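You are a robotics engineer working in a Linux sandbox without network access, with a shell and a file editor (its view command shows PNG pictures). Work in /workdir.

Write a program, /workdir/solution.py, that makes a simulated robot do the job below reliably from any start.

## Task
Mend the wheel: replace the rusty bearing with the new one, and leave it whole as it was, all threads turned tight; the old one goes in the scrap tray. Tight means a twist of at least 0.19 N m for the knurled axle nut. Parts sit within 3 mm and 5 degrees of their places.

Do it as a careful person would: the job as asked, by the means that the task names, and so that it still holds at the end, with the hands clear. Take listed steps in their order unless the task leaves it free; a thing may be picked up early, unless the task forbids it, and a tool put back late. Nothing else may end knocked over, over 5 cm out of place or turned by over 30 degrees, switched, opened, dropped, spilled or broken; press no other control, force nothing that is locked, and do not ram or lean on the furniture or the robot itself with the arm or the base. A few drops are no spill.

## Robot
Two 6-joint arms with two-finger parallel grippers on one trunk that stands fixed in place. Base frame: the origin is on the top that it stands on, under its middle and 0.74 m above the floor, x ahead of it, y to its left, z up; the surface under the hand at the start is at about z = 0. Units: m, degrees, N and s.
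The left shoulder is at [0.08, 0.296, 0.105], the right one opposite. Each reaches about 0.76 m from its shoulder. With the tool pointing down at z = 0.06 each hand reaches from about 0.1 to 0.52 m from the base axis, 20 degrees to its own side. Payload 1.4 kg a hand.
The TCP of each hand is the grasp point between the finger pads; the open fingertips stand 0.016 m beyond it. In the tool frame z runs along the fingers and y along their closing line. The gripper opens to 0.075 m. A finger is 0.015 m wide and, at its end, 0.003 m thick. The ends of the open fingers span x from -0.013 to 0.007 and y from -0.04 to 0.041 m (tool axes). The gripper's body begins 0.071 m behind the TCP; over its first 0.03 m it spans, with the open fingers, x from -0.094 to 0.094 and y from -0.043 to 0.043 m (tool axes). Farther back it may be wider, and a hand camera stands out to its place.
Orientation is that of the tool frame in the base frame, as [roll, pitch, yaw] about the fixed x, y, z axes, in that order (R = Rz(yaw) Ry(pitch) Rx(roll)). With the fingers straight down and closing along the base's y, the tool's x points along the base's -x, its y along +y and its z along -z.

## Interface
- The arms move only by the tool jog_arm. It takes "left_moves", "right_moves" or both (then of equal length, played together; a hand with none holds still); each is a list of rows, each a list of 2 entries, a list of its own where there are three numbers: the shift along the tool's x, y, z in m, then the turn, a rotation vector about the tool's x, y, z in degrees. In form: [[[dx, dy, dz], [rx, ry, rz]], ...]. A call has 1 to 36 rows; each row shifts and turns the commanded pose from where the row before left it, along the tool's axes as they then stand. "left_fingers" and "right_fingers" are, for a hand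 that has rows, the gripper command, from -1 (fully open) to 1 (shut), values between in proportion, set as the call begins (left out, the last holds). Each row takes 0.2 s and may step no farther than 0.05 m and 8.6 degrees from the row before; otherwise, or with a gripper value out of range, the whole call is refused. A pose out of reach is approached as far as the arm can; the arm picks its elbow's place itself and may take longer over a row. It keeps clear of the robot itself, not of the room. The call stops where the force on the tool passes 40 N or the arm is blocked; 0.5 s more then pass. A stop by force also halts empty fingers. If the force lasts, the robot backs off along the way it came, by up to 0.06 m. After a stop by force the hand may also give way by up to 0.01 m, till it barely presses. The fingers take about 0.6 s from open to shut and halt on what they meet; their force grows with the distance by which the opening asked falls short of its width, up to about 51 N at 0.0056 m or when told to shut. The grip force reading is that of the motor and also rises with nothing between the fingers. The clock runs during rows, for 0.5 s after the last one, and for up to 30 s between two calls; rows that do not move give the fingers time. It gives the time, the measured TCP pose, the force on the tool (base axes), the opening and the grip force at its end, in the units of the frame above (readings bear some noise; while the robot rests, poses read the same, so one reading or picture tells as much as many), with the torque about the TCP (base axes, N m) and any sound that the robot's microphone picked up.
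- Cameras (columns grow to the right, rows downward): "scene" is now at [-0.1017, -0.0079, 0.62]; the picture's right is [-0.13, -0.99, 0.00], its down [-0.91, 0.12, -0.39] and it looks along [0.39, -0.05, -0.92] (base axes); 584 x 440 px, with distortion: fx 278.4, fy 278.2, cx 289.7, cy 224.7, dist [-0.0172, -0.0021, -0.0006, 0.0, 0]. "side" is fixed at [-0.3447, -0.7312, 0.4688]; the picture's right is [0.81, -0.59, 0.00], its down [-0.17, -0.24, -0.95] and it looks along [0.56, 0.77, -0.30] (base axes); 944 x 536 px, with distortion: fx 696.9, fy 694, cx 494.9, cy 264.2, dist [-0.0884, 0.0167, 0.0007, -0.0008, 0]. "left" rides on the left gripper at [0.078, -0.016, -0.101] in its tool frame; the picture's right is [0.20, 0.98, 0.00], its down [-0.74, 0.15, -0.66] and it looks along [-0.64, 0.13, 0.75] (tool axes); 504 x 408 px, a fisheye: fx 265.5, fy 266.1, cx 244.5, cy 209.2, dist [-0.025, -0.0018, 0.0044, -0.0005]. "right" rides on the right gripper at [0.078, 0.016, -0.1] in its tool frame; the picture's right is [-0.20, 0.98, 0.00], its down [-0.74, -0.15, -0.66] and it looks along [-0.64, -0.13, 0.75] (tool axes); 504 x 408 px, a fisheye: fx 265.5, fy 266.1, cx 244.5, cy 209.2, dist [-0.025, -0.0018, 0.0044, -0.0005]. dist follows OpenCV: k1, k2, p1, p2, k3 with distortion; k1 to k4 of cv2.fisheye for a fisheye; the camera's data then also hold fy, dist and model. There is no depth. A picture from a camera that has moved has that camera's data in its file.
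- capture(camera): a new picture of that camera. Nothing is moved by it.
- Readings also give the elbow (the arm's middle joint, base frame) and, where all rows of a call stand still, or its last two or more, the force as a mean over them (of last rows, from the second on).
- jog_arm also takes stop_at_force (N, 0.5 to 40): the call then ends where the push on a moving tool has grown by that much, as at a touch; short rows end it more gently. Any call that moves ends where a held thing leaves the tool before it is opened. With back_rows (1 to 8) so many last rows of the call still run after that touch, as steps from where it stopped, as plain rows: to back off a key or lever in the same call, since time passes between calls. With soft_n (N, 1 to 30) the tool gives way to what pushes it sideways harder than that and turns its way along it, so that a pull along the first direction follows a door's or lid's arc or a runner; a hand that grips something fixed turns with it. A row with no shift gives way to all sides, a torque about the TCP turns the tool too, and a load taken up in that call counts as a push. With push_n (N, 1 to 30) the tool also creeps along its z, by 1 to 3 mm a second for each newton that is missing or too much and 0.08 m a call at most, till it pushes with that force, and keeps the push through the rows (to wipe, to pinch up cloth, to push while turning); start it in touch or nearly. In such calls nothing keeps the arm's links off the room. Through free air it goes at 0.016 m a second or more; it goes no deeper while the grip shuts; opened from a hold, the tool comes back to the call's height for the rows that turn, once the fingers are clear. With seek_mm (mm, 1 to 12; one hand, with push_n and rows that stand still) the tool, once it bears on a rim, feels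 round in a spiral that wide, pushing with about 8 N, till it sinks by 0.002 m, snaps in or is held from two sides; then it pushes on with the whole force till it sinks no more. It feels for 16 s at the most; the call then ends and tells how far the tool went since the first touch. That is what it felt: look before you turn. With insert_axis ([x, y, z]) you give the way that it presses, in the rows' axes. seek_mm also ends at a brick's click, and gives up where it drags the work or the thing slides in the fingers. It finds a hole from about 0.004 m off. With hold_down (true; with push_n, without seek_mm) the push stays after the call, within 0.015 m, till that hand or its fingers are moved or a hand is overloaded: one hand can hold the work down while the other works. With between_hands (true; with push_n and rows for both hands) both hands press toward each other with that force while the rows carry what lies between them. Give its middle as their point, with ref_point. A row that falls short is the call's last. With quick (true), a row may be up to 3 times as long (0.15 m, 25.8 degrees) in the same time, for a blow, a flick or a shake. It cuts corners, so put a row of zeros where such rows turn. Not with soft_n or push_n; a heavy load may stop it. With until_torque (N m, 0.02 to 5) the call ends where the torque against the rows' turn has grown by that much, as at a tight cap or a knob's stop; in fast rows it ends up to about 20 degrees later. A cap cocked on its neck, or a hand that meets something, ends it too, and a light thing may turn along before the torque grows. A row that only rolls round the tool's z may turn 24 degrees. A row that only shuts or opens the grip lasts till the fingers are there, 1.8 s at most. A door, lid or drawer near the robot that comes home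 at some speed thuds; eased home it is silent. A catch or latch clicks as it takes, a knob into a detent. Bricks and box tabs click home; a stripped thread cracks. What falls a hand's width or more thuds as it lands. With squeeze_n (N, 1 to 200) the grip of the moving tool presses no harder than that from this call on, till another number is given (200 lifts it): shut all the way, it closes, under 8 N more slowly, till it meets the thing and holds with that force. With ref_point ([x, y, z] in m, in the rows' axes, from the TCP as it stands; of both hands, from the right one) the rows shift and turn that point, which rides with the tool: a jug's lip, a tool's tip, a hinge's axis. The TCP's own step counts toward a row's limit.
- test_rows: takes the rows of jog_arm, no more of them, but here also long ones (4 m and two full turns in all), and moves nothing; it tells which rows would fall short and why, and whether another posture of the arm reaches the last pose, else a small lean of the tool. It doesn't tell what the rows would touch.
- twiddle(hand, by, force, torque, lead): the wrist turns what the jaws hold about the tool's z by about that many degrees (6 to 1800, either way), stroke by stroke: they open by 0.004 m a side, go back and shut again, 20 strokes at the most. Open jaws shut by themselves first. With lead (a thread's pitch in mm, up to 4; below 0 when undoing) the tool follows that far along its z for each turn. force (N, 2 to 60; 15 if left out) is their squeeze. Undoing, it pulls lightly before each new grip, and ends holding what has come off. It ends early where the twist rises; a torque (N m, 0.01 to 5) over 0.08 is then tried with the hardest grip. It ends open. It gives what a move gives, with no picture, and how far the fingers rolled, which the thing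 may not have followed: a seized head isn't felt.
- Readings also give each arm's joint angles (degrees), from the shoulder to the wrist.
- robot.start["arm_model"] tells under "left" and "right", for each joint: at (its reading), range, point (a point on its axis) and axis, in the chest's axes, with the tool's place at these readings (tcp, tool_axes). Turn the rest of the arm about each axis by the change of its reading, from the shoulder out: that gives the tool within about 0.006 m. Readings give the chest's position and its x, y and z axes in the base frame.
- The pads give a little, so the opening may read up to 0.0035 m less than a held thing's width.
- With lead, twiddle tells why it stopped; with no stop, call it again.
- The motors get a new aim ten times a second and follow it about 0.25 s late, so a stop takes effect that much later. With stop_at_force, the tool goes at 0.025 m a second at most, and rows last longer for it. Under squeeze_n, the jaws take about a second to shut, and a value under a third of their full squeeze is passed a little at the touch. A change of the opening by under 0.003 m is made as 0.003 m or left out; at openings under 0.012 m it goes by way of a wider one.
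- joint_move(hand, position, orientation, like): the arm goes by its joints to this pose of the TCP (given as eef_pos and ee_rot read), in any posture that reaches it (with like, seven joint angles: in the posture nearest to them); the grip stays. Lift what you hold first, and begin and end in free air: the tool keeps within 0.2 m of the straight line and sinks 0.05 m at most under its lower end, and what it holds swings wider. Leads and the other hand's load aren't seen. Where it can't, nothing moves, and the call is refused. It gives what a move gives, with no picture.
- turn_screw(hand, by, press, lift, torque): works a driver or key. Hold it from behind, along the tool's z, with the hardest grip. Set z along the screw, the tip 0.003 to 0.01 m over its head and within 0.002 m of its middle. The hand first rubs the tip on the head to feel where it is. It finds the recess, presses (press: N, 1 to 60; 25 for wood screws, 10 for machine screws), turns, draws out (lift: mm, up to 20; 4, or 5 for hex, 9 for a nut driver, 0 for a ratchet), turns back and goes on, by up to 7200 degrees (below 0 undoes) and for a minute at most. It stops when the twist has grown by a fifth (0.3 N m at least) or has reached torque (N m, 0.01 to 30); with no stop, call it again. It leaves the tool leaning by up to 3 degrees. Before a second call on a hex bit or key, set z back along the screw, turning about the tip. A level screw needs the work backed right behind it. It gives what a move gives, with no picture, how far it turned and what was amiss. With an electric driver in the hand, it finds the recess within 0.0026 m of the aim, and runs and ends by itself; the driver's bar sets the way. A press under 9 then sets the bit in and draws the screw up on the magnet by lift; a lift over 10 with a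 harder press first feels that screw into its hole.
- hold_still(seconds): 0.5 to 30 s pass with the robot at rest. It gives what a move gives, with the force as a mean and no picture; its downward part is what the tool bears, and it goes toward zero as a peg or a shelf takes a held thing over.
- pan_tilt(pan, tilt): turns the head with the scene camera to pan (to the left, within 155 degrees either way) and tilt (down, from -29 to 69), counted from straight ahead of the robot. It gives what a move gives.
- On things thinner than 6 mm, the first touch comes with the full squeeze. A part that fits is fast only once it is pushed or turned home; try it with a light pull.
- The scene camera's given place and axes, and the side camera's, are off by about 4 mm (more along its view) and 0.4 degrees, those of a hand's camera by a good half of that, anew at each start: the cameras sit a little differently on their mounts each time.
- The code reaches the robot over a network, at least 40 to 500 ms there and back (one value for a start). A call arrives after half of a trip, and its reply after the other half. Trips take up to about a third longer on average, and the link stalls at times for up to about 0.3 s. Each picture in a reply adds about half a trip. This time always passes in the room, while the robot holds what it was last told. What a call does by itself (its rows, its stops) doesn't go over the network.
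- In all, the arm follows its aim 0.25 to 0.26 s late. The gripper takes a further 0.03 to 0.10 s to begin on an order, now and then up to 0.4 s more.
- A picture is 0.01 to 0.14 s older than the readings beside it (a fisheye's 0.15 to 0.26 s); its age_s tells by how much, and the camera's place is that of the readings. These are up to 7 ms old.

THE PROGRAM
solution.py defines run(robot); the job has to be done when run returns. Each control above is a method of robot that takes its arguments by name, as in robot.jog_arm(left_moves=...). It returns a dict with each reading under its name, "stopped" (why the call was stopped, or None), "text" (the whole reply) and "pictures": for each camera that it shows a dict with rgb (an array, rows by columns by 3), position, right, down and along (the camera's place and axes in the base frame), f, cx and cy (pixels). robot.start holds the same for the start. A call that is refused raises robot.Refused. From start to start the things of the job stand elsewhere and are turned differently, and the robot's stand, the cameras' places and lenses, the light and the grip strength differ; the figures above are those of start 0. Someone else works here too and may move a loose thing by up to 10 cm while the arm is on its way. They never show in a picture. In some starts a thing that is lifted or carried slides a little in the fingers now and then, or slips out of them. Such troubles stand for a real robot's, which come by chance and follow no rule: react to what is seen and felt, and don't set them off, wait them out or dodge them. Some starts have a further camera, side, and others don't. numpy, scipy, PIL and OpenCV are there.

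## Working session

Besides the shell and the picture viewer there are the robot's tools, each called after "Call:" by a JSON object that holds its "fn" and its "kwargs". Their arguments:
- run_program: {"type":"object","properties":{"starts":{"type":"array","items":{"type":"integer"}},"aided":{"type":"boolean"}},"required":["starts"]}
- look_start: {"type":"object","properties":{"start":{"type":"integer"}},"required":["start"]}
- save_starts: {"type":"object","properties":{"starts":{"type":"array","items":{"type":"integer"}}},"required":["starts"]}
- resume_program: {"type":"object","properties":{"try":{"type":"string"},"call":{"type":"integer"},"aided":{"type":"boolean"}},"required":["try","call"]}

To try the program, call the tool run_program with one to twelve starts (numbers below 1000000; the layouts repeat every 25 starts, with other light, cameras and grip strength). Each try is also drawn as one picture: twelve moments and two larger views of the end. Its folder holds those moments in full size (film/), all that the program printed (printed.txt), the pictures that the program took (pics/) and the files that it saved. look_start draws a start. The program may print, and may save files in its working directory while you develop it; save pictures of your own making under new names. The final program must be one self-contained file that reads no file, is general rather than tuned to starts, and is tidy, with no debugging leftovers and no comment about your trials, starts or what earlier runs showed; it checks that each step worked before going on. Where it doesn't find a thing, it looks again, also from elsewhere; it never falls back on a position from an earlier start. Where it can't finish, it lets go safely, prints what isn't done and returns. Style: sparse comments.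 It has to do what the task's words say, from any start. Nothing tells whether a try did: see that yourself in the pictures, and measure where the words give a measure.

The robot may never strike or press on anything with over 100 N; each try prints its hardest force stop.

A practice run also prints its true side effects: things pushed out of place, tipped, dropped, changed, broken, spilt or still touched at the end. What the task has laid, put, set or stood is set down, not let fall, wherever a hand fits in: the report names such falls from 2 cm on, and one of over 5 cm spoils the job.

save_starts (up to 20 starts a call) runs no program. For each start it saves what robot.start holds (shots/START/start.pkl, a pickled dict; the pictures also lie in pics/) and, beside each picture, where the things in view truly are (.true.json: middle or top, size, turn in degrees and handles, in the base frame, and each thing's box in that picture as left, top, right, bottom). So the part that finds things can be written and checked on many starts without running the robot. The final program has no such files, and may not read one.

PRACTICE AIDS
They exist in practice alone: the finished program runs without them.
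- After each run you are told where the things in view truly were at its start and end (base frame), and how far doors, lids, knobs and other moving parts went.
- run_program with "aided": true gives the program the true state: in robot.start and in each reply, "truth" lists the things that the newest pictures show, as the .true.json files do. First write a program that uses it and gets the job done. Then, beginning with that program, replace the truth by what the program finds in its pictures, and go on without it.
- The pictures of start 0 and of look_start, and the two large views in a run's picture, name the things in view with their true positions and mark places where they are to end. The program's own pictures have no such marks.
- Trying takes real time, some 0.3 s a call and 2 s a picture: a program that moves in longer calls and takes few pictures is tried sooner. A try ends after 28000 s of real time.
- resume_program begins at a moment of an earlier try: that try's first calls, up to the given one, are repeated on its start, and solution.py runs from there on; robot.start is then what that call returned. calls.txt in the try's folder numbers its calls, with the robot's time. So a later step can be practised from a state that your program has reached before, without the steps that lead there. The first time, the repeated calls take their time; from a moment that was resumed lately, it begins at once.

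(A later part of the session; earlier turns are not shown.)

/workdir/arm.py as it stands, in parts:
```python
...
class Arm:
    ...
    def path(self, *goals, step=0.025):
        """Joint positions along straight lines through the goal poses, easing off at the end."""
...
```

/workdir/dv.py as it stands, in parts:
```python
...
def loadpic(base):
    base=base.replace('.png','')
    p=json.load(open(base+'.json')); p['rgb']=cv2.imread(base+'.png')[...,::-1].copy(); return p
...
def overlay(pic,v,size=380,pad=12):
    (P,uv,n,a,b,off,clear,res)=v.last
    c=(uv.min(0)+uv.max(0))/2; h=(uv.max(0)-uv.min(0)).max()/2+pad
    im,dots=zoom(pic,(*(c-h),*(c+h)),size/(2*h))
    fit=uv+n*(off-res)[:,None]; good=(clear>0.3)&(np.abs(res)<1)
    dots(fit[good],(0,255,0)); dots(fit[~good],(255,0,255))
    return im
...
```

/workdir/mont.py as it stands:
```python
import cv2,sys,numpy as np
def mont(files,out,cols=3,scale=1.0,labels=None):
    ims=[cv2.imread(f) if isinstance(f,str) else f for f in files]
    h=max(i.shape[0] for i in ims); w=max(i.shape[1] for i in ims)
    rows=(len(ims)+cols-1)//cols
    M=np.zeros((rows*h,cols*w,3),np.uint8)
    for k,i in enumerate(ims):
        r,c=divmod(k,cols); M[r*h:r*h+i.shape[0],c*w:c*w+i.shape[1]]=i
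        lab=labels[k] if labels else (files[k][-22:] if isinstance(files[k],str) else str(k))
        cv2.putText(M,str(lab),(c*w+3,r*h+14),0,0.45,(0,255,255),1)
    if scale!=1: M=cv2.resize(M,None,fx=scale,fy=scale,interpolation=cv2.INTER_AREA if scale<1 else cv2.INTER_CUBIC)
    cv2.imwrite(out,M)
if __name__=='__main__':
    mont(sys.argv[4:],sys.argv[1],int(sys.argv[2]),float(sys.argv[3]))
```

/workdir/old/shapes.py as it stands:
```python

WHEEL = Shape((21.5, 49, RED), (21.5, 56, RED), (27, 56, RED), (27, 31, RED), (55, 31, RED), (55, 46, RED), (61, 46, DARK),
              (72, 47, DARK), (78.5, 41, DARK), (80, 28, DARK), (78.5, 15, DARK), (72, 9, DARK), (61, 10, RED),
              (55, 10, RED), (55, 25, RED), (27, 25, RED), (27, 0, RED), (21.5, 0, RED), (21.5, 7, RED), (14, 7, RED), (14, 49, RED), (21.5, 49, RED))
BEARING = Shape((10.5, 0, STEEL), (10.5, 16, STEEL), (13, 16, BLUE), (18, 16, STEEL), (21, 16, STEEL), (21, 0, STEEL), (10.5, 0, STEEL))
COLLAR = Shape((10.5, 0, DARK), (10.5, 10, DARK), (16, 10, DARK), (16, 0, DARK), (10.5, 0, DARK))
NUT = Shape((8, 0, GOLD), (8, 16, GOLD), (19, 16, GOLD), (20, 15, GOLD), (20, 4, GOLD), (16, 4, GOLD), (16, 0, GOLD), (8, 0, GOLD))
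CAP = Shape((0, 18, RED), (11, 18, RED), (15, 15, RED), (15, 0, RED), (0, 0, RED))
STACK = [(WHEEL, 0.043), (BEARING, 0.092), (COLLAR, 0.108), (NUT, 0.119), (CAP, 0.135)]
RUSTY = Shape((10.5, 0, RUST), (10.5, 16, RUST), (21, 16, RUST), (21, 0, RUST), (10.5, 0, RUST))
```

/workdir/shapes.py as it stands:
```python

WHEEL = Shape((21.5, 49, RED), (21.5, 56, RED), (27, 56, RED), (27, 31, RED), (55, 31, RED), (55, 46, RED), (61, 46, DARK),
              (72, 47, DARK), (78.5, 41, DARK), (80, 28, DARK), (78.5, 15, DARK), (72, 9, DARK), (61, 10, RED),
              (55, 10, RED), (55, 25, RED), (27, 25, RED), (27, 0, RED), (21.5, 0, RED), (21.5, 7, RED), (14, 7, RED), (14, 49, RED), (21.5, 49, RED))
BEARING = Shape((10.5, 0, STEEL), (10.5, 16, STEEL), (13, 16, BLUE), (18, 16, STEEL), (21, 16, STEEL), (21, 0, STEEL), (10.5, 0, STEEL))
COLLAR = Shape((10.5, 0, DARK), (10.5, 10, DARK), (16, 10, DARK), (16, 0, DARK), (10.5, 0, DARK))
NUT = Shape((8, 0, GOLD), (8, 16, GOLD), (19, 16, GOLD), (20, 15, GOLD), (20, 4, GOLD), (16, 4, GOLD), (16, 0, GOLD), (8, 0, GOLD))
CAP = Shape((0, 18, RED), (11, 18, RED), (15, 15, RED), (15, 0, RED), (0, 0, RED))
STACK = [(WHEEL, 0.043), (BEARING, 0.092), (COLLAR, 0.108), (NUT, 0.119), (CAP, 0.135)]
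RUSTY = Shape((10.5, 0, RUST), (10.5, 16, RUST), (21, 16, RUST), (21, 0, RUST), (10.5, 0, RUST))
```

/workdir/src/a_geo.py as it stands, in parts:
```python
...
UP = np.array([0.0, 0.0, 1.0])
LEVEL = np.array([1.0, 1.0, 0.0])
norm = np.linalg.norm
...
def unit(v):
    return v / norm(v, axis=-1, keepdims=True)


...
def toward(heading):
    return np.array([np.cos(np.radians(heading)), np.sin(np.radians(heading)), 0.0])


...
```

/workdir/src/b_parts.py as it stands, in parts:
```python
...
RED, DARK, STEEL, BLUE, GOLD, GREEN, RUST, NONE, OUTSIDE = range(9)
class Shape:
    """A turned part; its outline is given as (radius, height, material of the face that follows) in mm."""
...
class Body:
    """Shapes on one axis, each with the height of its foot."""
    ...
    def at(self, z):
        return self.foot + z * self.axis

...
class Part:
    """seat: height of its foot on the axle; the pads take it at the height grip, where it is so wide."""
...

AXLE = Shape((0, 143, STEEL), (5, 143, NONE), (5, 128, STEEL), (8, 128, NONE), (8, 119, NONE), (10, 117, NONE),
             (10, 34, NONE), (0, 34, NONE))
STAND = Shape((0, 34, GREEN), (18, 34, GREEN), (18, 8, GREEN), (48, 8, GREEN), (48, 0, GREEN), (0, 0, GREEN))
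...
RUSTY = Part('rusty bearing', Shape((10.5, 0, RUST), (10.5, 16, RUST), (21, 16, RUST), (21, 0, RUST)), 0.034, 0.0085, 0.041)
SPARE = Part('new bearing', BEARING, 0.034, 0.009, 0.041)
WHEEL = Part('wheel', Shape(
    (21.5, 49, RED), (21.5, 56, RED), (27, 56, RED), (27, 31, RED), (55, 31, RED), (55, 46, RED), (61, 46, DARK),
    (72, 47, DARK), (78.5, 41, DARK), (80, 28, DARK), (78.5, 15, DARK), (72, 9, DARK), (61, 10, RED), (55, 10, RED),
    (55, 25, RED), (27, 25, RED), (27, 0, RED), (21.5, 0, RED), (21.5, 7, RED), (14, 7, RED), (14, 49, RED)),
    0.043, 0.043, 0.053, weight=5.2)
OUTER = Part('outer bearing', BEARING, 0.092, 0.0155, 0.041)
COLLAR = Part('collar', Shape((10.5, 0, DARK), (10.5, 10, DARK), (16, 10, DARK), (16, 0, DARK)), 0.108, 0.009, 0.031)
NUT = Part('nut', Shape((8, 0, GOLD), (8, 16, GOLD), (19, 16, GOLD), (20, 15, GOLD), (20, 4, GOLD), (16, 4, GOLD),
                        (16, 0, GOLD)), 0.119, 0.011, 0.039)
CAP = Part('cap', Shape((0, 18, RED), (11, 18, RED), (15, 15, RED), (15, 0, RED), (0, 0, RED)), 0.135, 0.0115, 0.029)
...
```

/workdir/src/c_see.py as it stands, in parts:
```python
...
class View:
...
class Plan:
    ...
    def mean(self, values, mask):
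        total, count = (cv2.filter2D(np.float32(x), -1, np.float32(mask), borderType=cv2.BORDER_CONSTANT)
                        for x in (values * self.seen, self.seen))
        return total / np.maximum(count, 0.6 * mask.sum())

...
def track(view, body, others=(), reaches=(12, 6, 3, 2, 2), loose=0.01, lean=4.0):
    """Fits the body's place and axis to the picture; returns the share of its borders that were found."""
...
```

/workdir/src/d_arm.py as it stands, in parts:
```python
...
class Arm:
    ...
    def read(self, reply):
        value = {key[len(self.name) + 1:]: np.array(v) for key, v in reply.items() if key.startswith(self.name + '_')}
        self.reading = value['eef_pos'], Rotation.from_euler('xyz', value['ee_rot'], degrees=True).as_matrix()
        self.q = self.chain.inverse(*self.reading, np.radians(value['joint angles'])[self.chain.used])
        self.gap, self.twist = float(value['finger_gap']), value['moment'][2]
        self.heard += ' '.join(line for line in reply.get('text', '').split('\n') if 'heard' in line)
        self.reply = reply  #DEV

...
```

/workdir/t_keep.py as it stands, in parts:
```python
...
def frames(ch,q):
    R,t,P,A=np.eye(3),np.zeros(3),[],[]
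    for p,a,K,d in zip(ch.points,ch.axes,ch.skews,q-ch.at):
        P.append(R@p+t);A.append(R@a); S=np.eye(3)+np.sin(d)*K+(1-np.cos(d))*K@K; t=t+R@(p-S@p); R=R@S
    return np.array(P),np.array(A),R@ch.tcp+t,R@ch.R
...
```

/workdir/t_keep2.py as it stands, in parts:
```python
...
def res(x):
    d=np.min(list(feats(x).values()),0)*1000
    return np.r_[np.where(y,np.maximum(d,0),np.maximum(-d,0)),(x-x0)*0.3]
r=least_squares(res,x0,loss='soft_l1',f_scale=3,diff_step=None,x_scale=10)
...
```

```bash
cd /workdir && sed -i "/cam-fore/d; s/np.maximum(d,0),np.maximum(-d,0)),(x-x0)\*0.3\]/np.maximum(d+1,0),np.maximum(1-d,0)),(x-x0)*0.5]/" t_keep2.py && python3 t_keep2.py | sed 's/np.int64//g'
```

```text
Counter({"the arm would meet the robot's body": 447, 'every row is in reach': 253})
{'postr': (26), 'posttop': (-186), 'upr': (6), 'upside': (30), 'upfwd': (62), 'shr': (39), 'wr4': (40), 'wr5': (20), 'wout': (39), 'camx': (11), 'camy': (2), 'camz': (-211), 'camr': (91), 'bodyr': (45), 'ringr': (15), 'ringR': (35), 'baser': (40), 'footr': (59), 'foottop': (76), 'fore': (30)}
wrist-post free 63 [-4. -1.  2.  3.  6. 14. 20.]
wrist-post stopped 69 [-29. -24.  -7.  -4.  -2.   0.   2.]
hand-post free 121 [-8. -6. -1.  4. 16. 27. 56.]
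hand-post stopped 109 [-21. -14.  -8.  -3.   2.   9.  14.]
hand-foot free 74 [-5. -1. -1.  0. 15. 36. 47.]
hand-foot stopped 31 [-8. -1. -1. -1. -1.  4. 11.]
cam-upper free 312 [-38. -16.  -1.   6.  18.  43.  78.]
cam-upper stopped 171 [-26. -18.  -5.   0.   5.  11.  24.]
hand-upper free 96 [-5. -3. -0.  4.  9. 25. 67.]
hand-upper stopped 33 [-4. -2. -1.  1.  5. 12. 18.]
hand-shoulder free 34 [-10.  -6.  -3.   1.   3.   8.  11.]
hand-shoulder stopped 34 [-6. -6. -4. -1.  3.  7. 13.]
hand-shoulder 13 [ 49. -34. 147.  62.  84.  90.] [ 107. -155.   48.]
cam-upper 21 [ 48.   9. 126.  75.  72.  24.] [  93. -160.   59.]
cam-upper 18 [ 78.   3. 125.  75.  97. -13.] [ 115. -179.   64.]
hand-post 13 [ 85.   5. 119.  70.  93.  -7.] [  90. -123.   57.]
cam-upper 24 [  75.  -21.  148.   49.  100. -101.] [ 178. -145.   23.]
cam-upper 15 [ 78. -28. 144.  61.  87. -83.] [ 127. -160.   42.]
cam-upper 17 [ 89.   7. 125.  78.  91.  -2.] [  66. -186.   62.]
cam-upper 23 [ 76.  11. 122.  79.  95.  -6.] [ 107. -181.   62.]
cam-upper 22 [ 64.   7. 125.  76.  74.  22.] [  64. -154.   64.]
hand-post 12 [ 78.  -6. 122.  60.  93.  82.] [ 79. -47.  74.]
hand-upper 16 [ 81. -32. 143.  64.  87.  83.] [  30. -146.   61.]
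hand-upper 18 [101. -28. 143.  62.  94.  84.] [   0. -158.   46.]
hand-post 14 [ 84.   7. 116.  58.  96. -43.] [133. -52.  47.]
cam-upper 19 [ 60.   4. 127.  74.  77.  23.] [  80. -161.   58.]
```

```bash
cd /workdir && cat > t_keep3.py <<'E'
exec(open('t_keep.py').read().split("if __name__")[0])
L=[]
for ch,qs,k in D:
    P,A,p,R=frames(ch,qs[-1]); d=p-P[0]; r=norm(d[:2]); h=np.degrees(np.arctan2(d[1],d[0]))
    yaw=np.degrees(np.arctan2(-R[0,1],R[1,1])); tilt=np.degrees(np.arcsin(R[:,2]@toward(yaw)))
    rel=(yaw-h+180)%360-180
    if r<0.125: L.append((rel,r,h,p[2],tilt,k))
for rel,r,h,z,t,k in sorted(L):
    if k is None or k>=30: print('rel %4.0f r %.0f h %.0f z %.0f tilt %.0f'%(rel,r*1000,h,z*1000,t),k)
print(len(L))
E
python3 t_keep3.py
```

```text
Counter({"the arm would meet the robot's body": 447, 'every row is in reach': 253})
rel -120 r 119 h 52 z 58 tilt -32 None
rel -119 r 120 h 56 z 58 tilt -33 None
rel -113 r 101 h 59 z 102 tilt 3 None
rel -104 r 121 h 66 z 99 tilt -26 None
rel -102 r 120 h 50 z 102 tilt -5 None
rel  -99 r 112 h 105 z 100 tilt -17 30
rel  -99 r 118 h 101 z 101 tilt -13 None
rel  -97 r 112 h 70 z 101 tilt -10 None
rel  -96 r 117 h 100 z 101 tilt -7 None
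rel  -91 r 124 h 116 z 97 tilt -35 None
rel  -90 r 117 h 111 z 101 tilt -5 None
rel  -85 r 117 h 64 z 102 tilt 4 None
rel  -80 r 99 h 48 z 56 tilt -38 None
rel  -79 r 110 h 95 z 101 tilt 4 30
rel  -76 r 105 h 61 z 99 tilt -18 None
rel  -75 r 108 h 107 z 100 tilt -10 31
rel  -67 r 108 h 61 z 57 tilt -30 31
rel  -56 r 116 h 71 z 21 tilt -1 30
rel  -56 r 105 h 53 z 60 tilt -8 31
rel  -49 r 98 h 75 z 18 tilt -19 31
rel  -48 r 106 h 60 z 21 tilt 2 None
rel  -45 r 106 h 100 z 100 tilt -11 None
rel  -44 r 110 h 114 z 99 tilt -20 None
rel  -40 r 112 h 80 z 17 tilt -27 None
rel  -35 r 100 h 69 z 61 tilt 1 None
rel  -34 r 97 h 105 z 100 tilt -3 None
rel  -34 r 108 h 73 z 59 tilt -17 None
rel  -32 r 120 h 51 z 99 tilt -20 None
rel  -32 r 111 h 70 z 61 tilt 4 None
rel  -31 r 119 h 81 z 17 tilt -31 None
rel  -29 r 106 h 62 z 17 tilt -26 None
rel  -29 r 114 h 75 z 100 tilt -9 None
rel  -26 r 107 h 91 z 18 tilt -20 30
rel  -24 r 101 h 98 z 99 tilt -14 None
rel  -18 r 108 h 59 z 58 tilt -22 None
rel  -18 r 103 h 58 z 57 tilt -29 None
rel  -18 r 118 h 61 z 57 tilt -31 None
rel  -10 r 120 h 99 z 18 tilt -23 31
rel   -8 r 99 h 83 z 101 tilt 5 None
rel   -5 r 113 h 70 z 16 tilt -37 None
rel   -4 r 110 h 100 z 98 tilt -24 None
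rel   -4 r 121 h 60 z 17 tilt -30 None
rel    8 r 111 h 105 z 59 tilt -14 30
rel    8 r 107 h 98 z 100 tilt -11 None
rel   14 r 104 h 51 z 100 tilt -8 None
rel   15 r 106 h 52 z 101 tilt 1 None
rel   15 r 124 h 53 z 98 tilt -25 None
rel   16 r 103 h 93 z 101 tilt -1 None
rel   18 r 120 h 88 z 101 tilt 6 None
rel   22 r 117 h 73 z 101 tilt 3 None
rel   24 r 121 h 122 z 101 tilt 7 None
rel   26 r 118 h 129 z 101 tilt -1 None
rel   27 r 116 h 102 z 101 tilt -3 None
rel   27 r 107 h 62 z 98 tilt -24 None
rel   32 r 114 h 72 z 100 tilt -4 None
rel   36 r 114 h 54 z 99 tilt -20 None
rel   37 r 101 h 102 z 101 tilt 5 None
rel   43 r 122 h 125 z 101 tilt -2 None
rel   46 r 106 h 108 z 99 tilt -16 None
rel   52 r 104 h 80 z 101 tilt 2 None
rel   52 r 96 h 112 z 100 tilt -6 30
rel   53 r 117 h 73 z 100 tilt -10 None
rel   54 r 104 h 87 z 97 tilt -30 None
rel   54 r 123 h 130 z 21 tilt 0 None
rel   55 r 114 h 74 z 100 tilt -15 None
rel   76 r 114 h 79 z 98 tilt -25 None
rel   87 r 113 h 72 z 101 tilt -11 None
rel   89 r 106 h 106 z 100 tilt -14 30
rel  106 r 120 h 108 z 99 tilt -27 None
rel  116 r 117 h 86 z 102 tilt -2 30
249
```

```bash
cd /workdir && ls runs/020_start0/pics | head -8; ls runs/020_start0/pics | wc -l; cat > rp.py <<'E'
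exec(open('/workdir/dv.py').read())
import zlib,os
SH={p.name:p.shape for p in (RUSTY,SPARE,WHEEL,OUTER,COLLAR,NUT,CAP)}; SH.update(axle=AXLE,stand=STAND)
def unpack(b): return Body([(SH[n],z) for n,z in b[0]],b[1],b[2])
def load(run):
    T=pickle.loads(zlib.decompress(open(f'/workdir/runs/{run}/tracks.pkl','rb').read()))
    pics={int(os.path.basename(f)[:3]):f for f in glob.glob(f'/workdir/runs/{run}/pics/*.png') if not os.path.basename(f).startswith('000')}
    for t in T: t['file']=pics.get(t['pic']); t['name']='+'.join(n for n,z in t['body'][0]); t['run']=run
    return T
def view_of(t):
    pic=loadpic(t['file']); v=View(pic,t['gain']); v.eye,v.R=t['eye'],t['R']; v.hidden=np.unpackbits(t['hidden']).reshape(v.hidden.shape); return pic,v
def redo(t):
    pic,v=view_of(t); b=unpack(t['body']); q=track(v,b,[unpack(o) for o in t['others']],*t['args']); return pic,v,b,q
if __name__=='__main__':
    ims=[];labs=[]
    for run in sys.argv[2:]:
        for t in load(run):
            if t['name']==sys.argv[1] and t['file']:
                pic,v,b,q=redo(t)
                if hasattr(v,'last'): ims.append(overlay(pic,v,300)); labs.append('%s %d q%.2f'%(run[-2:],t['pic'],q))
    mont(ims[:20],'m.png',5,1,labs)
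E
python3 rp.py collar 020_start0 020_start7
```

```text
000_left.json
000_left.png
000_right.json
000_right.png
000_scene.json
000_scene.png
000_side.json
000_side.png
384
```

View /workdir/m.png

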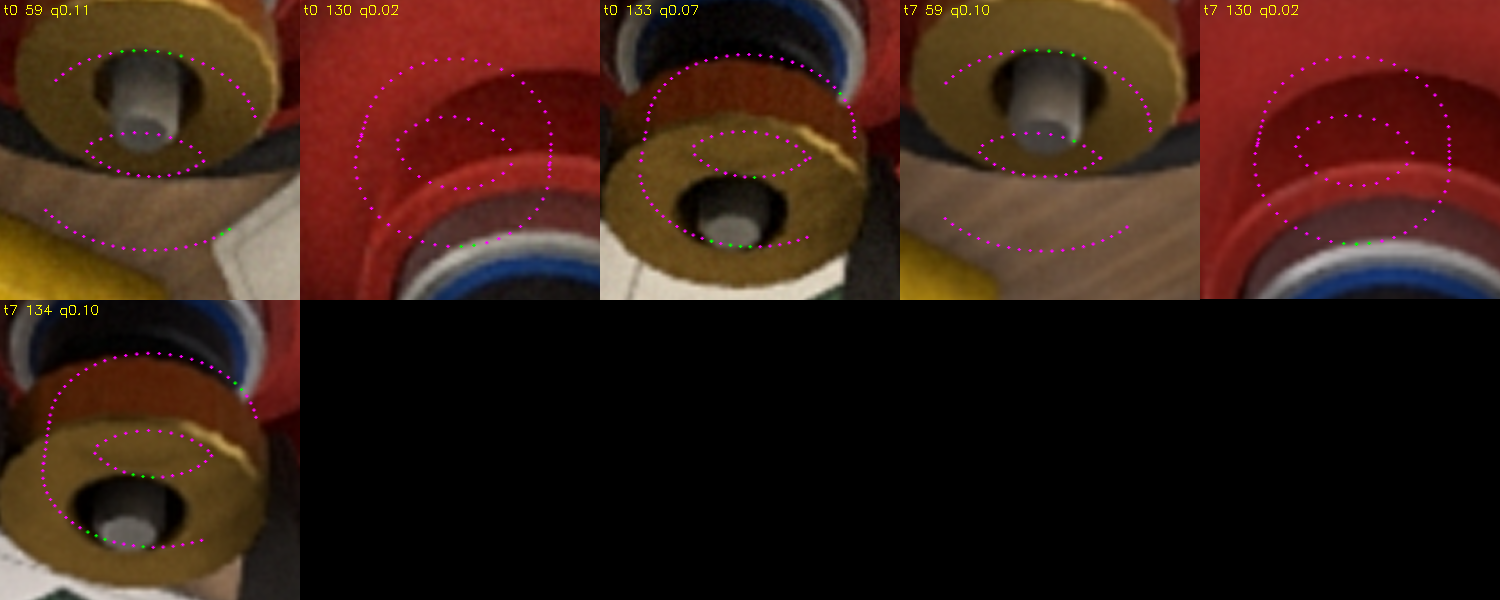

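```bash
cd /workdir && ls runs/020_start0/pics | grep png | tr '\n' ' ' | cut -c1-900; echo; grep -n capture runs/020_start0/calls.txt | head -20 | tr '\n' ' '; grep -c capture runs/020_start0/calls.txt; ls runs/020_start0/pics | grep -c png;  ls runs/020_start0/pics | grep png | tail -3
```

```text
000_left.png 000_right.png 000_scene.png 000_side.png 004_left.png 009_right.png 013_scene.png 014_left.png 017_right.png 018_right.png 020_right.png 025_left.png 026_left.png 028_left.png 030_left.png 031_left.png 034_left.png 037_left.png 040_left.png 043_left.png 048_left.png 053_left.png 056_left.png 057_left.png 059_left.png 063_left.png 065_left.png 071_left.png 075_left.png 081_left.png 085_left.png 091_left.png 095_left.png 101_left.png 105_left.png 111_left.png 115_left.png 120_left.png 124_left.png 130_left.png 133_left.png 139_left.png 143_left.png 148_left.png 152_left.png 157_left.png 161_left.png 166_left.png 170_left.png 175_left.png 179_left.png 184_left.png 188_left.png 191_left.png 193_left.png 197_left.png 201_left.png 203_left.png 204_left.png 207_left.png 210_left.png 212_left.png 214_left.png 218_left.png 222_left.png 224_left.png 225_left.png 227_left.png 231_left.

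4:4 4.8 s capture 8:8 10.5 s capture 11:11 15.5 s capture 12:12 17.1 s capture 14:14 22.6 s capture 15:15 22.8 s capture 17:17 25.0 s capture 20:20 36.8 s capture 21:21 37.0 s capture 23:23 39.1 s capture 25:25 40.7 s capture 26:26 41.0 s capture 28:28 43.1 s capture 31:31 47.0 s capture 33:33 49.4 s capture 35:35 54.5 s capture 39:39 61.1 s capture 43:43 66.1 s capture 45:45 71.2 s capture 46:46 71.5 s capture 188
192
587_left.png
589_left.png
593_left.png
```

```bash
cd /workdir && python3 - <<'E'
s=open('rp.py').read()
s=s.replace("""{int(os.path.basename(f)[:3]):f for f in glob.glob(f'/workdir/runs/{run}/pics/*.png') if not os.path.basename(f).startswith('000')}""","""dict(enumerate(sorted((f for f in glob.glob(f'/workdir/runs/{run}/pics/*.png') if not os.path.basename(f).startswith('000')),key=lambda f:int(os.path.basename(f).split('_')[0])),1))""")
open('rp.py','w').write(s)
E
python3 rp.py collar 020_start0 020_start7
```

```text
(no output)
```

View /workdir/m.png

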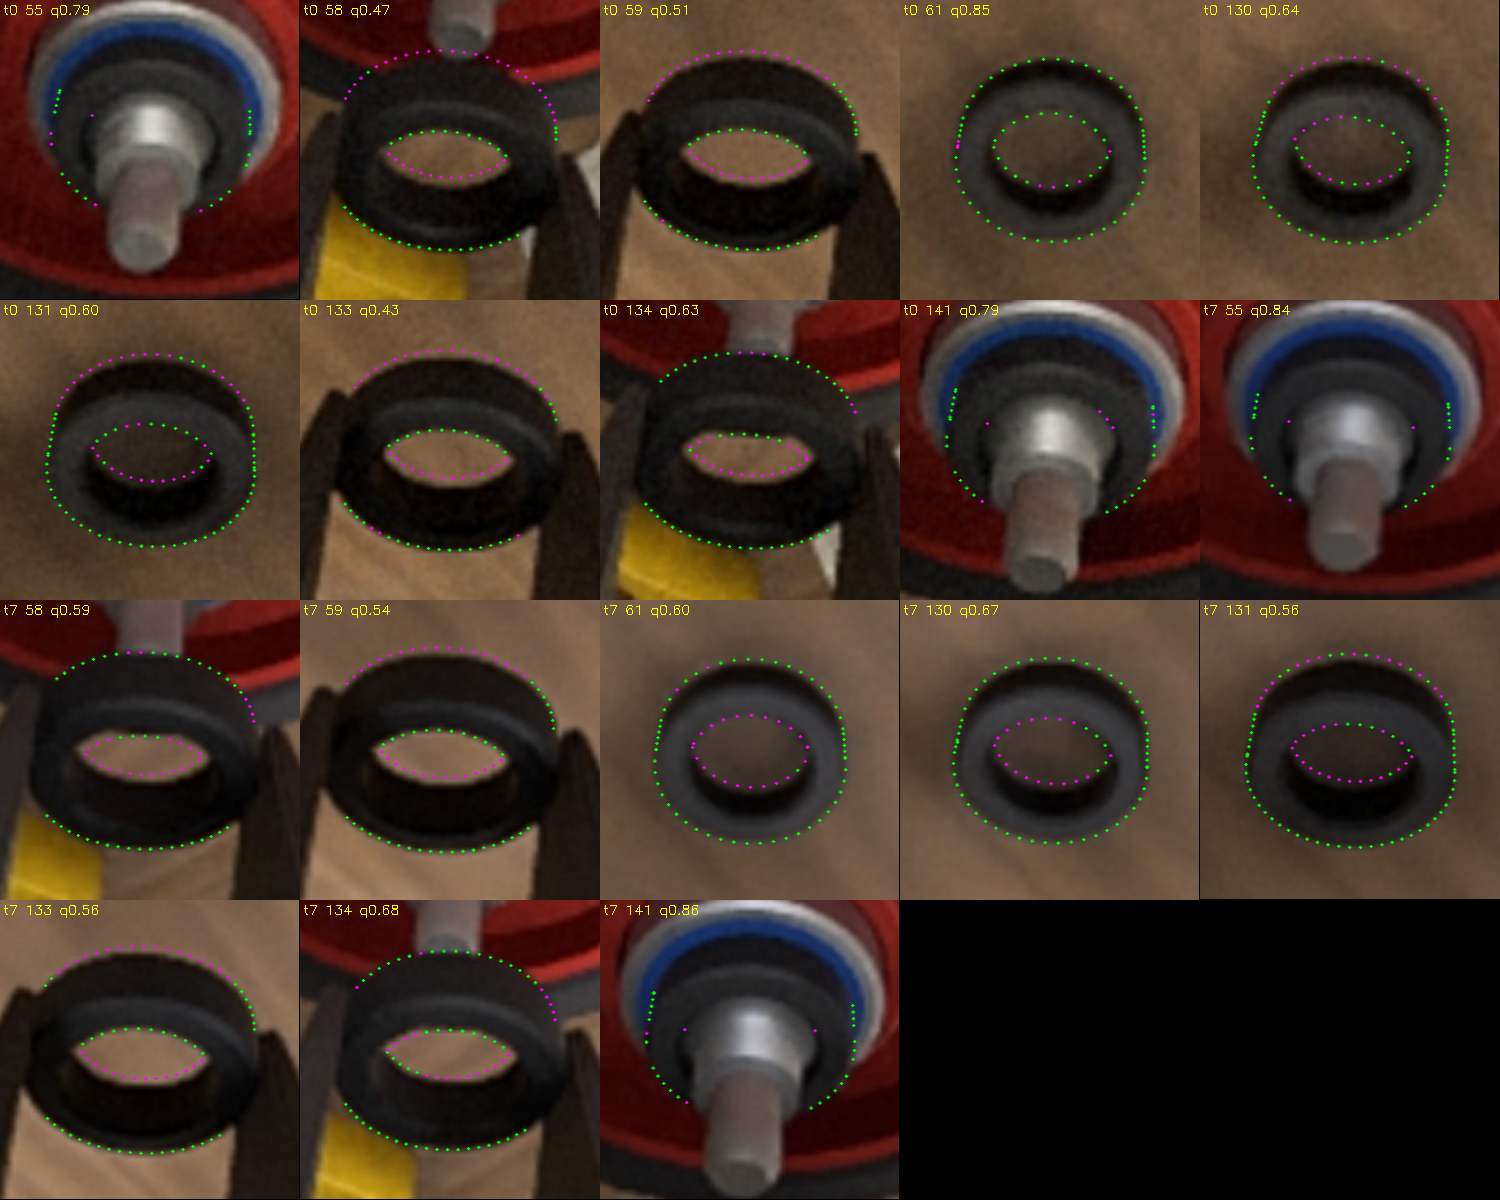

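```bash
cd /workdir && cat > t_shape.py <<'E'
exec(open('rp.py').read().split("if __name__")[0])
runs=['020_start0','020_start7','020_start13','020_start18']
T=[t for r in runs for t in load(r) if t['file']]
def fit(names,make,x0,steps=(1,0.5),most=30):
    S=[t for t in T if t['name'] in names]; S=S[::max(1,len(S)//most)]
    V=[view_of(t)[1] for t in S]
    def score(x):
        for n in names: SH[n]=make(*x)
        out=[]
        for t,v in zip(S,V):
            b=unpack(t['body']); q=track(v,b,[unpack(o) for o in t['others']],(8,4,2,2),*t['args'][1:])
            clear,res=v.last[6:]; out.append((np.mean(clear*np.exp(-res**2/0.5)),q))
        return np.mean(out,0)
    x=np.array(x0,float); best=score(x); print(names,len(S),x,best.round(3).tolist(),flush=True)
    for st in steps:
        for i in range(len(x)):
            for d in (st,-st):
                while True:
                    y=x.copy(); y[i]+=d
                    if y[i]<0.05: break
                    s=score(y)
                    if s[0]>best[0]+0.001: x,best=y,s
                    else: break
        print(' ',x,best.round(3).tolist(),flush=True)
w=sys.argv[1]
if w=='a':
    fit(['collar'],lambda rb,c,ci:Shape((rb+ci,0,DARK),(rb,ci,DARK),(rb,10-ci,DARK),(rb+ci,10,DARK),(16-c,10,DARK),(16,10-c,DARK),(16,c,DARK),(16-c,0,DARK)),[11,1.1,0.1])
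    fit(['cap'],lambda rt,zs,c,h:Shape((0,h,RED),(rt,h,RED),(15,zs,RED),(15,c,RED),(15-c,0,RED),(0,0,RED)),[11,15,0.1,18])
    fit(['rusty bearing'],lambda rb,c:Shape((rb,0,RUST),(rb,16,RUST),(21-c,16,RUST),(21,16-c,RUST),(21,c,RUST),(21-c,0,RUST)),[10.5,0.1])
else:
    fit(['nut'],lambda rb,c,z,r0:Shape((rb,0,GOLD),(rb,16,GOLD),(20-c,16,GOLD),(20,16-c,GOLD),(20,z,GOLD),(r0,z,GOLD),(r0,0,GOLD)),[8,1,4,16])
    fit(['outer bearing','new bearing'],lambda rb,r1,r2,c:Shape((rb,0,NONE),(rb,16,STEEL),(r1,16,BLUE),(r2,16,STEEL),(21-c,16,STEEL),(21,16-c,NONE),(21,c,NONE),(21-c,0,STEEL)),[10.5,13,18,0.1])
E
(timeout 550 python3 t_shape.py a > a.txt &  timeout 550 python3 t_shape.py b > b.txt; wait); cat a.txt b.txt
```

```text
['collar'] 26 [11.   1.1  0.1] [0.607, 0.685]
  [11.   1.1  1.1] [0.608, 0.729]
  [10.5  1.1  1.1] [0.675, 0.775]
['cap'] 26 [11.  15.   0.1 18. ] [0.796, 0.901]
  [12.  15.   0.1 18. ] [0.818, 0.918]
  [12.  15.   0.1 18. ] [0.818, 0.918]
['rusty bearing'] 12 [10.5  0.1] [0.665, 0.82]
  [11.5  1.1] [0.748, 0.848]
  [11.5  1.1] [0.748, 0.848]
['nut'] 26 [ 8.  1.  4. 16.] [0.749, 0.86]
  [ 9.  1.  4. 16.] [0.763, 0.875]
  [ 9.   0.5  4.  16. ] [0.765, 0.873]
['outer bearing', 'new bearing'] 36 [10.5 13.  18.   0.1] [0.553, 0.714]
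  [12.5 13.  18.   1.1] [0.752, 0.871]
  [12.5 13.  18.   1.6] [0.759, 0.874]
```

```bash
cd /workdir && python3 - <<'E'
exec(open('rp.py').read().split("if __name__")[0])
ims=[];labs=[]
for name,n in (('outer bearing',5),('new bearing',5),('rusty bearing',5),('nut',5)):
    S=[t for t in load('020_start7') if t['name']==name and t['file']]
    for t in S[::max(1,len(S)//n)][:n]:
        pic,v,b,q=redo(t); ims.append(overlay(pic,v,300)); labs.append('%s %d q%.2f'%(name,t['pic'],q))
    while len(ims)%5: ims.append(ims[-1]*0); labs.append('')
mont(ims,'m.png',5,1,labs)
E
```

```text
(no output)
```

View /workdir/m.png

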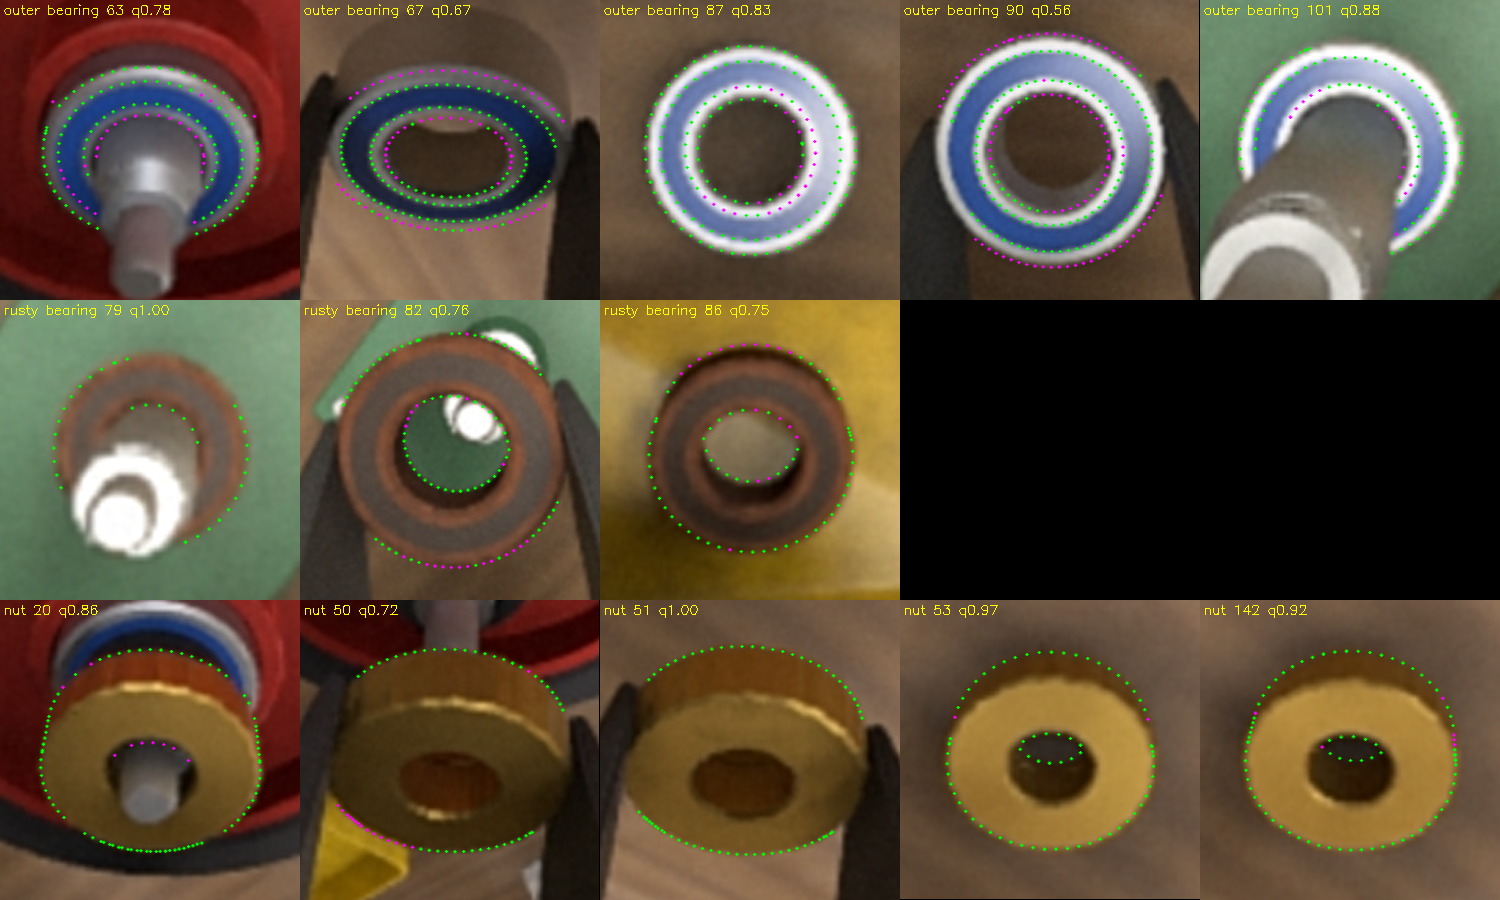

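```bash
cd /workdir && python3 - <<'E'
s=open('src/b_parts.py').read()
a=s.index("AXLE = Shape("); b=s.index("PITCH =")
s=s[:a]+'''def ring(bore, radius, height, material):
    return Shape(*((r, z, material) for r, z in (
        (bore + 1, 0), (bore, 1), (bore, height - 1), (bore + 1, height),
        (radius - 1, height), (radius, height - 1), (radius, 1), (radius - 1, 0))))


AXLE = Shape((0, 143, STEEL), (5, 143, NONE), (5, 128, STEEL), (8, 128, NONE), (8, 119, NONE), (10, 117, NONE),
             (10, 34, NONE), (0, 34, NONE))
STAND = Shape((0, 34, GREEN), (18, 34, GREEN), (18, 8, GREEN), (48, 8, GREEN), (48, 0, GREEN), (0, 0, GREEN))
BEARING = Shape((10.5, 0, NONE), (10.5, 15, NONE), (11.2, 16, STEEL), (13, 16, BLUE), (18, 16, STEEL), (20.2, 16, NONE),
                (21, 15, NONE), (21, 0, STEEL))
RUSTY = Part('rusty bearing', ring(10.5, 21, 16, RUST), 0.034, 0.0085, 0.041)
SPARE = Part('new bearing', BEARING, 0.034, 0.009, 0.041)
WHEEL = Part('wheel', Shape(
    (21.5, 49, RED), (21.5, 56, RED), (27, 56, RED), (27, 31, RED), (55, 31, RED), (55, 46, RED), (61, 46, DARK),
    (72, 47, DARK), (78.5, 41, DARK), (80, 28, DARK), (78.5, 15, DARK), (72, 9, DARK), (61, 10, RED), (55, 10, RED),
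    (55, 25, RED), (27, 25, RED), (27, 0, RED), (21.5, 0, RED), (21.5, 7, RED), (14, 7, RED), (14, 49, RED)),
    0.043, 0.043, 0.053, weight=5.2)
OUTER = Part('outer bearing', BEARING, 0.092, 0.0155, 0.041)
COLLAR = Part('collar', ring(10.5, 16, 10, DARK), 0.108, 0.009, 0.031)
NUT = Part('nut', Shape((8.7, 0, GOLD), (8.7, 16, GOLD), (19.3, 16, GOLD), (20, 15.3, GOLD), (20, 4, GOLD), (16, 4, GOLD),
                        (16, 0, GOLD)), 0.119, 0.011, 0.039)
CAP = Part('cap', Shape((0, 18, RED), (12, 18, RED), (15, 15, RED), (15, 0, RED), (0, 0, RED)), 0.135, 0.0115, 0.029)
'''+s[b:]
open('src/b_parts.py','w').write(s)
E
cat > t_all.py <<'E'
exec(open('rp.py').read().split("if __name__")[0])
import collections
R=collections.defaultdict(list)
for r in sys.argv[1:]:
    for t in load(r):
        if not t['file']: continue
        pic,v,b,q=redo(t); b0=unpack(t['body']); n=t['name']
        where='axle' if len(t['others']) and t['args'][2]==2 else 'hold' if t['args'][1]==0.004 else 'table' if t['args'][2]==3 else 'x'
        if n.startswith('axle'): n='stack%d'%len(t['body'][0])
        R[n,where].append((q,*((b.centre-b0.centre)*1000),np.degrees(norm(b.axis-b0.axis))))
for k in sorted(R):
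    a=np.array(R[k]); print('%-26s n %2d q min %.2f med %.2f'%(' '.join(k),len(a),a[:,0].min(),np.median(a[:,0])),'shift',a[:,1:].mean(0),'sd',a[:,1:].std(0))
E
python3 t_all.py 020_start0 020_start7 020_start13 020_start18
```

```text
cap axle                   n  6 q min 0.89 med 0.92 shift [ 0.2 -0.4 -1.7  0.2] sd [0.2 0.5 0.4 0.1]
cap hold                   n 12 q min 0.51 med 0.90 shift [ 1.1 -0.2 -1.6  0.5] sd [0.7 1.2 1.  0.3]
cap table                  n  8 q min 0.94 med 1.00 shift [ 3.6  1.8 -3.6  0.4] sd [1.9 1.2 3.1 0.2]
collar axle                n  6 q min 0.80 med 0.83 shift [ 0.9 -1.4 -1.2  0.3] sd [0.1 0.3 0.3 0.1]
collar hold                n 12 q min 0.59 med 0.75 shift [ 0.1 -0.7  0.5  0.7] sd [1.  1.3 1.2 0.4]
collar table               n  8 q min 0.63 med 0.75 shift [-0.4 -0.7  1.8  0.9] sd [1.2 1.5 2.2 0.3]
nut axle                   n  6 q min 0.92 med 0.95 shift [ 1.  -1.6 -1.2  0.7] sd [0.2 0.3 0.3 0.2]
nut hold                   n 12 q min 0.51 med 0.85 shift [ 0.5 -0.7 -0.7  1.2] sd [0.9 1.4 1.2 0.7]
nut table                  n  8 q min 0.88 med 0.92 shift [ 2.3  2.  -0.6  1.2] sd [0.9 0.5 1.8 0.2]
outer bearing axle         n  8 q min 0.59 med 0.66 shift [-0.1  0.3  0.3  1. ] sd [0.6 0.8 0.5 0.9]
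outer bearing hold         n 16 q min 0.40 med 0.79 shift [-0.3 -0.1  0.4  1.9] sd [0.7 0.6 1.3 1.1]
outer bearing table        n 12 q min 0.85 med 0.95 shift [-0.6 -0.9  1.5  0.5] sd [0.9 1.6 2.8 0.3]
rusty bearing axle         n  4 q min 0.97 med 0.99 shift [-0.1  0.   1.   0. ] sd [0.1 0.3 0.2 0. ]
rusty bearing hold         n  4 q min 0.82 med 0.82 shift [-0.4 -0.1 -0.6  0.8] sd [0.9 0.8 0.8 0.6]
rusty bearing table        n  4 q min 0.69 med 0.75 shift [ 0.4 -0.1 -3.6  1.2] sd [0.9 0.7 1.5 0.4]
stack2 x                   n  8 q min 0.63 med 0.72 shift [-1.   0.9  0.1  0.6] sd [1.2 0.8 0.9 0.4]
stack3 x                   n 16 q min 0.60 med 0.77 shift [ 0.2 -0.2  0.3  0.6] sd [0.8 0.6 0.8 0.5]
stack4 x                   n 16 q min 0.56 med 0.67 shift [-0.2 -0.1 -0.1  0.5] sd [0.5 0.7 0.7 0.3]
stack5 x                   n 16 q min 0.54 med 0.67 shift [-0.1 -0.1 -0.1  0.5] sd [0.9 0.9 0.6 0.3]
stack6 x                   n 16 q min 0.61 med 0.71 shift [-0.2 -0.1 -0.1  0.3] sd [0.9 0.4 0.3 0.2]
stack7 x                   n 24 q min 0.65 med 0.76 shift [ 1.3 -0.6 -1.3  1.2] sd [2.2 1.7 2.7 1.5]
wheel axle                 n  6 q min 0.80 med 0.87 shift [ 0.1 -0.2  0.3  0.8] sd [0.6 0.3 0.1 0.2]
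wheel hold                 n 12 q min 0.63 med 0.75 shift [ 0.  -0.6 -0.4  0.6] sd [0.6 0.7 2.  0.2]
wheel table                n  8 q min 0.69 med 0.77 shift [0.2 0.2 3.5 0.9] sd [0.8 1.7 3.7 0.6]
```

```bash
cd /workdir && cat > t_bias.py <<'E'
exec(open('rp.py').read().split("if __name__")[0])
import collections
NAMES = {'rusty bearing': 'rusty', 'new bearing': 'bearing', 'outer bearing': 'bearing', 'wheel': 'sack truck wheel', 'collar': 'spacer', 'nut': 'knurled', 'cap': 'hub cap'}
R=collections.defaultdict(list)
for r in sys.argv[1:]:
    T=load(r); ax=[t for t in T if t['name'].startswith('axle')][2]; axle=ax['body'][1]; true=np.array([x for x in ax['truth'] if x['name'].startswith('sack')][0]['centre'])*LEVEL
    for t in T:
        n=t['name']
        if not t['file'] or n not in NAMES: continue
        pic,v,b,q=redo(t); c=b.at(b.shapes[0][0].height/2)-axle+true
        if norm((c-true)[:2])>0.02: continue
        C=[np.array(x['centre']) for x in t['truth'] if x['name'].startswith(NAMES[n]) and 'centre' in x]
        if not C: continue
        e=c-min(C,key=lambda x:norm(x-c)); d=unit(b.centre-v.eye); side=unit(np.cross(d,UP))
        R[n,'axle' if t['others'] else 'hold'].append(np.r_[e@d,e@side,e@np.cross(side,d),norm(b.centre-v.eye)]*1000)
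for k in sorted(R):
    a=np.array(R[k]); print('%-22s n %2d'%(' '.join(k),len(a)),'depth,side,up,dist',a.mean(0),'sd',a.std(0))
E
python3 t_bias.py 020_start0 020_start7 020_start13 020_start18
```

```text
cap axle               n  6 depth,side,up,dist [  5.3  -2.    3.8 161. ] sd [3.4 8.1 3.7 3.1]
cap hold               n  6 depth,side,up,dist [  6.9  -1.9   3.4 139.1] sd [4.1 7.7 3.6 1.4]
collar axle            n  6 depth,side,up,dist [  5.4  -1.6   5.  174.6] sd [ 2.9  8.2  4.  11.3]
collar hold            n  6 depth,side,up,dist [  6.2  -1.7   4.1 140.3] sd [3.2 8.2 3.5 1.3]
nut axle               n  6 depth,side,up,dist [  5.   -1.4   4.2 165.5] sd [3.8 7.8 4.3 4.1]
nut hold               n  6 depth,side,up,dist [  6.4  -1.5   4.4 138.5] sd [4.5 8.5 3.3 2.3]
outer bearing axle     n  8 depth,side,up,dist [  2.6  -1.8   5.6 174.3] sd [ 2.8  7.2  5.6 13.6]
outer bearing hold     n  8 depth,side,up,dist [  2.8  -2.8   5.4 137. ] sd [3.7 7.4 5.4 3.1]
rusty bearing axle     n  4 depth,side,up,dist [ -0.6  -5.2   3.3 258.2] sd [0.7 5.4 7.4 1.4]
rusty bearing hold     n  4 depth,side,up,dist [  1.2  -5.5   4.9 131.4] sd [1.5 4.6 7.1 1.5]
wheel axle             n  6 depth,side,up,dist [  2.9  -1.6   4.7 188.6] sd [ 3.1  8.4  4.1 21.3]
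wheel hold             n  6 depth,side,up,dist [  3.9  -2.3   4.7 137.3] sd [3.8 8.9 3.3 1.1]
```

```bash
cd /workdir && sed -i "s/startswith('axle')\]\[2\]/startswith('axle')][4]/" t_bias.py && python3 t_bias.py 020_start0 020_start7 020_start13 020_start18
```

```text
cap axle               n  6 depth,side,up,dist [  1.4  -0.2  -0.6 161. ] sd [0.6 0.3 0.4 3.1]
cap hold               n  6 depth,side,up,dist [  2.4  -0.1  -0.4 139.1] sd [0.9 1.2 0.5 1.4]
collar axle            n  6 depth,side,up,dist [  1.8   0.1   0.4 174.6] sd [ 0.7  0.2  0.1 11.3]
collar hold            n  6 depth,side,up,dist [  1.8   0.1   0.3 140.3] sd [1.  0.8 0.5 1.3]
nut axle               n  6 depth,side,up,dist [  1.2   0.4  -0.2 165.5] sd [0.5 0.8 0.5 4.1]
nut hold               n  6 depth,side,up,dist [  1.9   0.3   0.7 138.5] sd [1.  0.9 0.4 2.3]
outer bearing axle     n  8 depth,side,up,dist [ -0.4  -0.1   0.3 174.3] sd [ 0.7  0.5  0.5 13.6]
outer bearing hold     n  8 depth,side,up,dist [ -0.9  -1.    0.7 137. ] sd [0.6 2.  1.2 3.1]
rusty bearing axle     n  4 depth,side,up,dist [ -1.    0.1   0.1 258.2] sd [0.2 0.1 0.3 1.4]
rusty bearing hold     n  4 depth,side,up,dist [  0.5  -0.1   1.8 131.4] sd [0.6 1.7 0.3 1.5]
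wheel axle             n  6 depth,side,up,dist [ -0.4   0.1  -0.  188.6] sd [ 0.1  0.3  0.2 21.3]
wheel hold             n  6 depth,side,up,dist [ -0.6  -0.5   0.9 137.3] sd [0.6 1.2 0.6 1.1]
```

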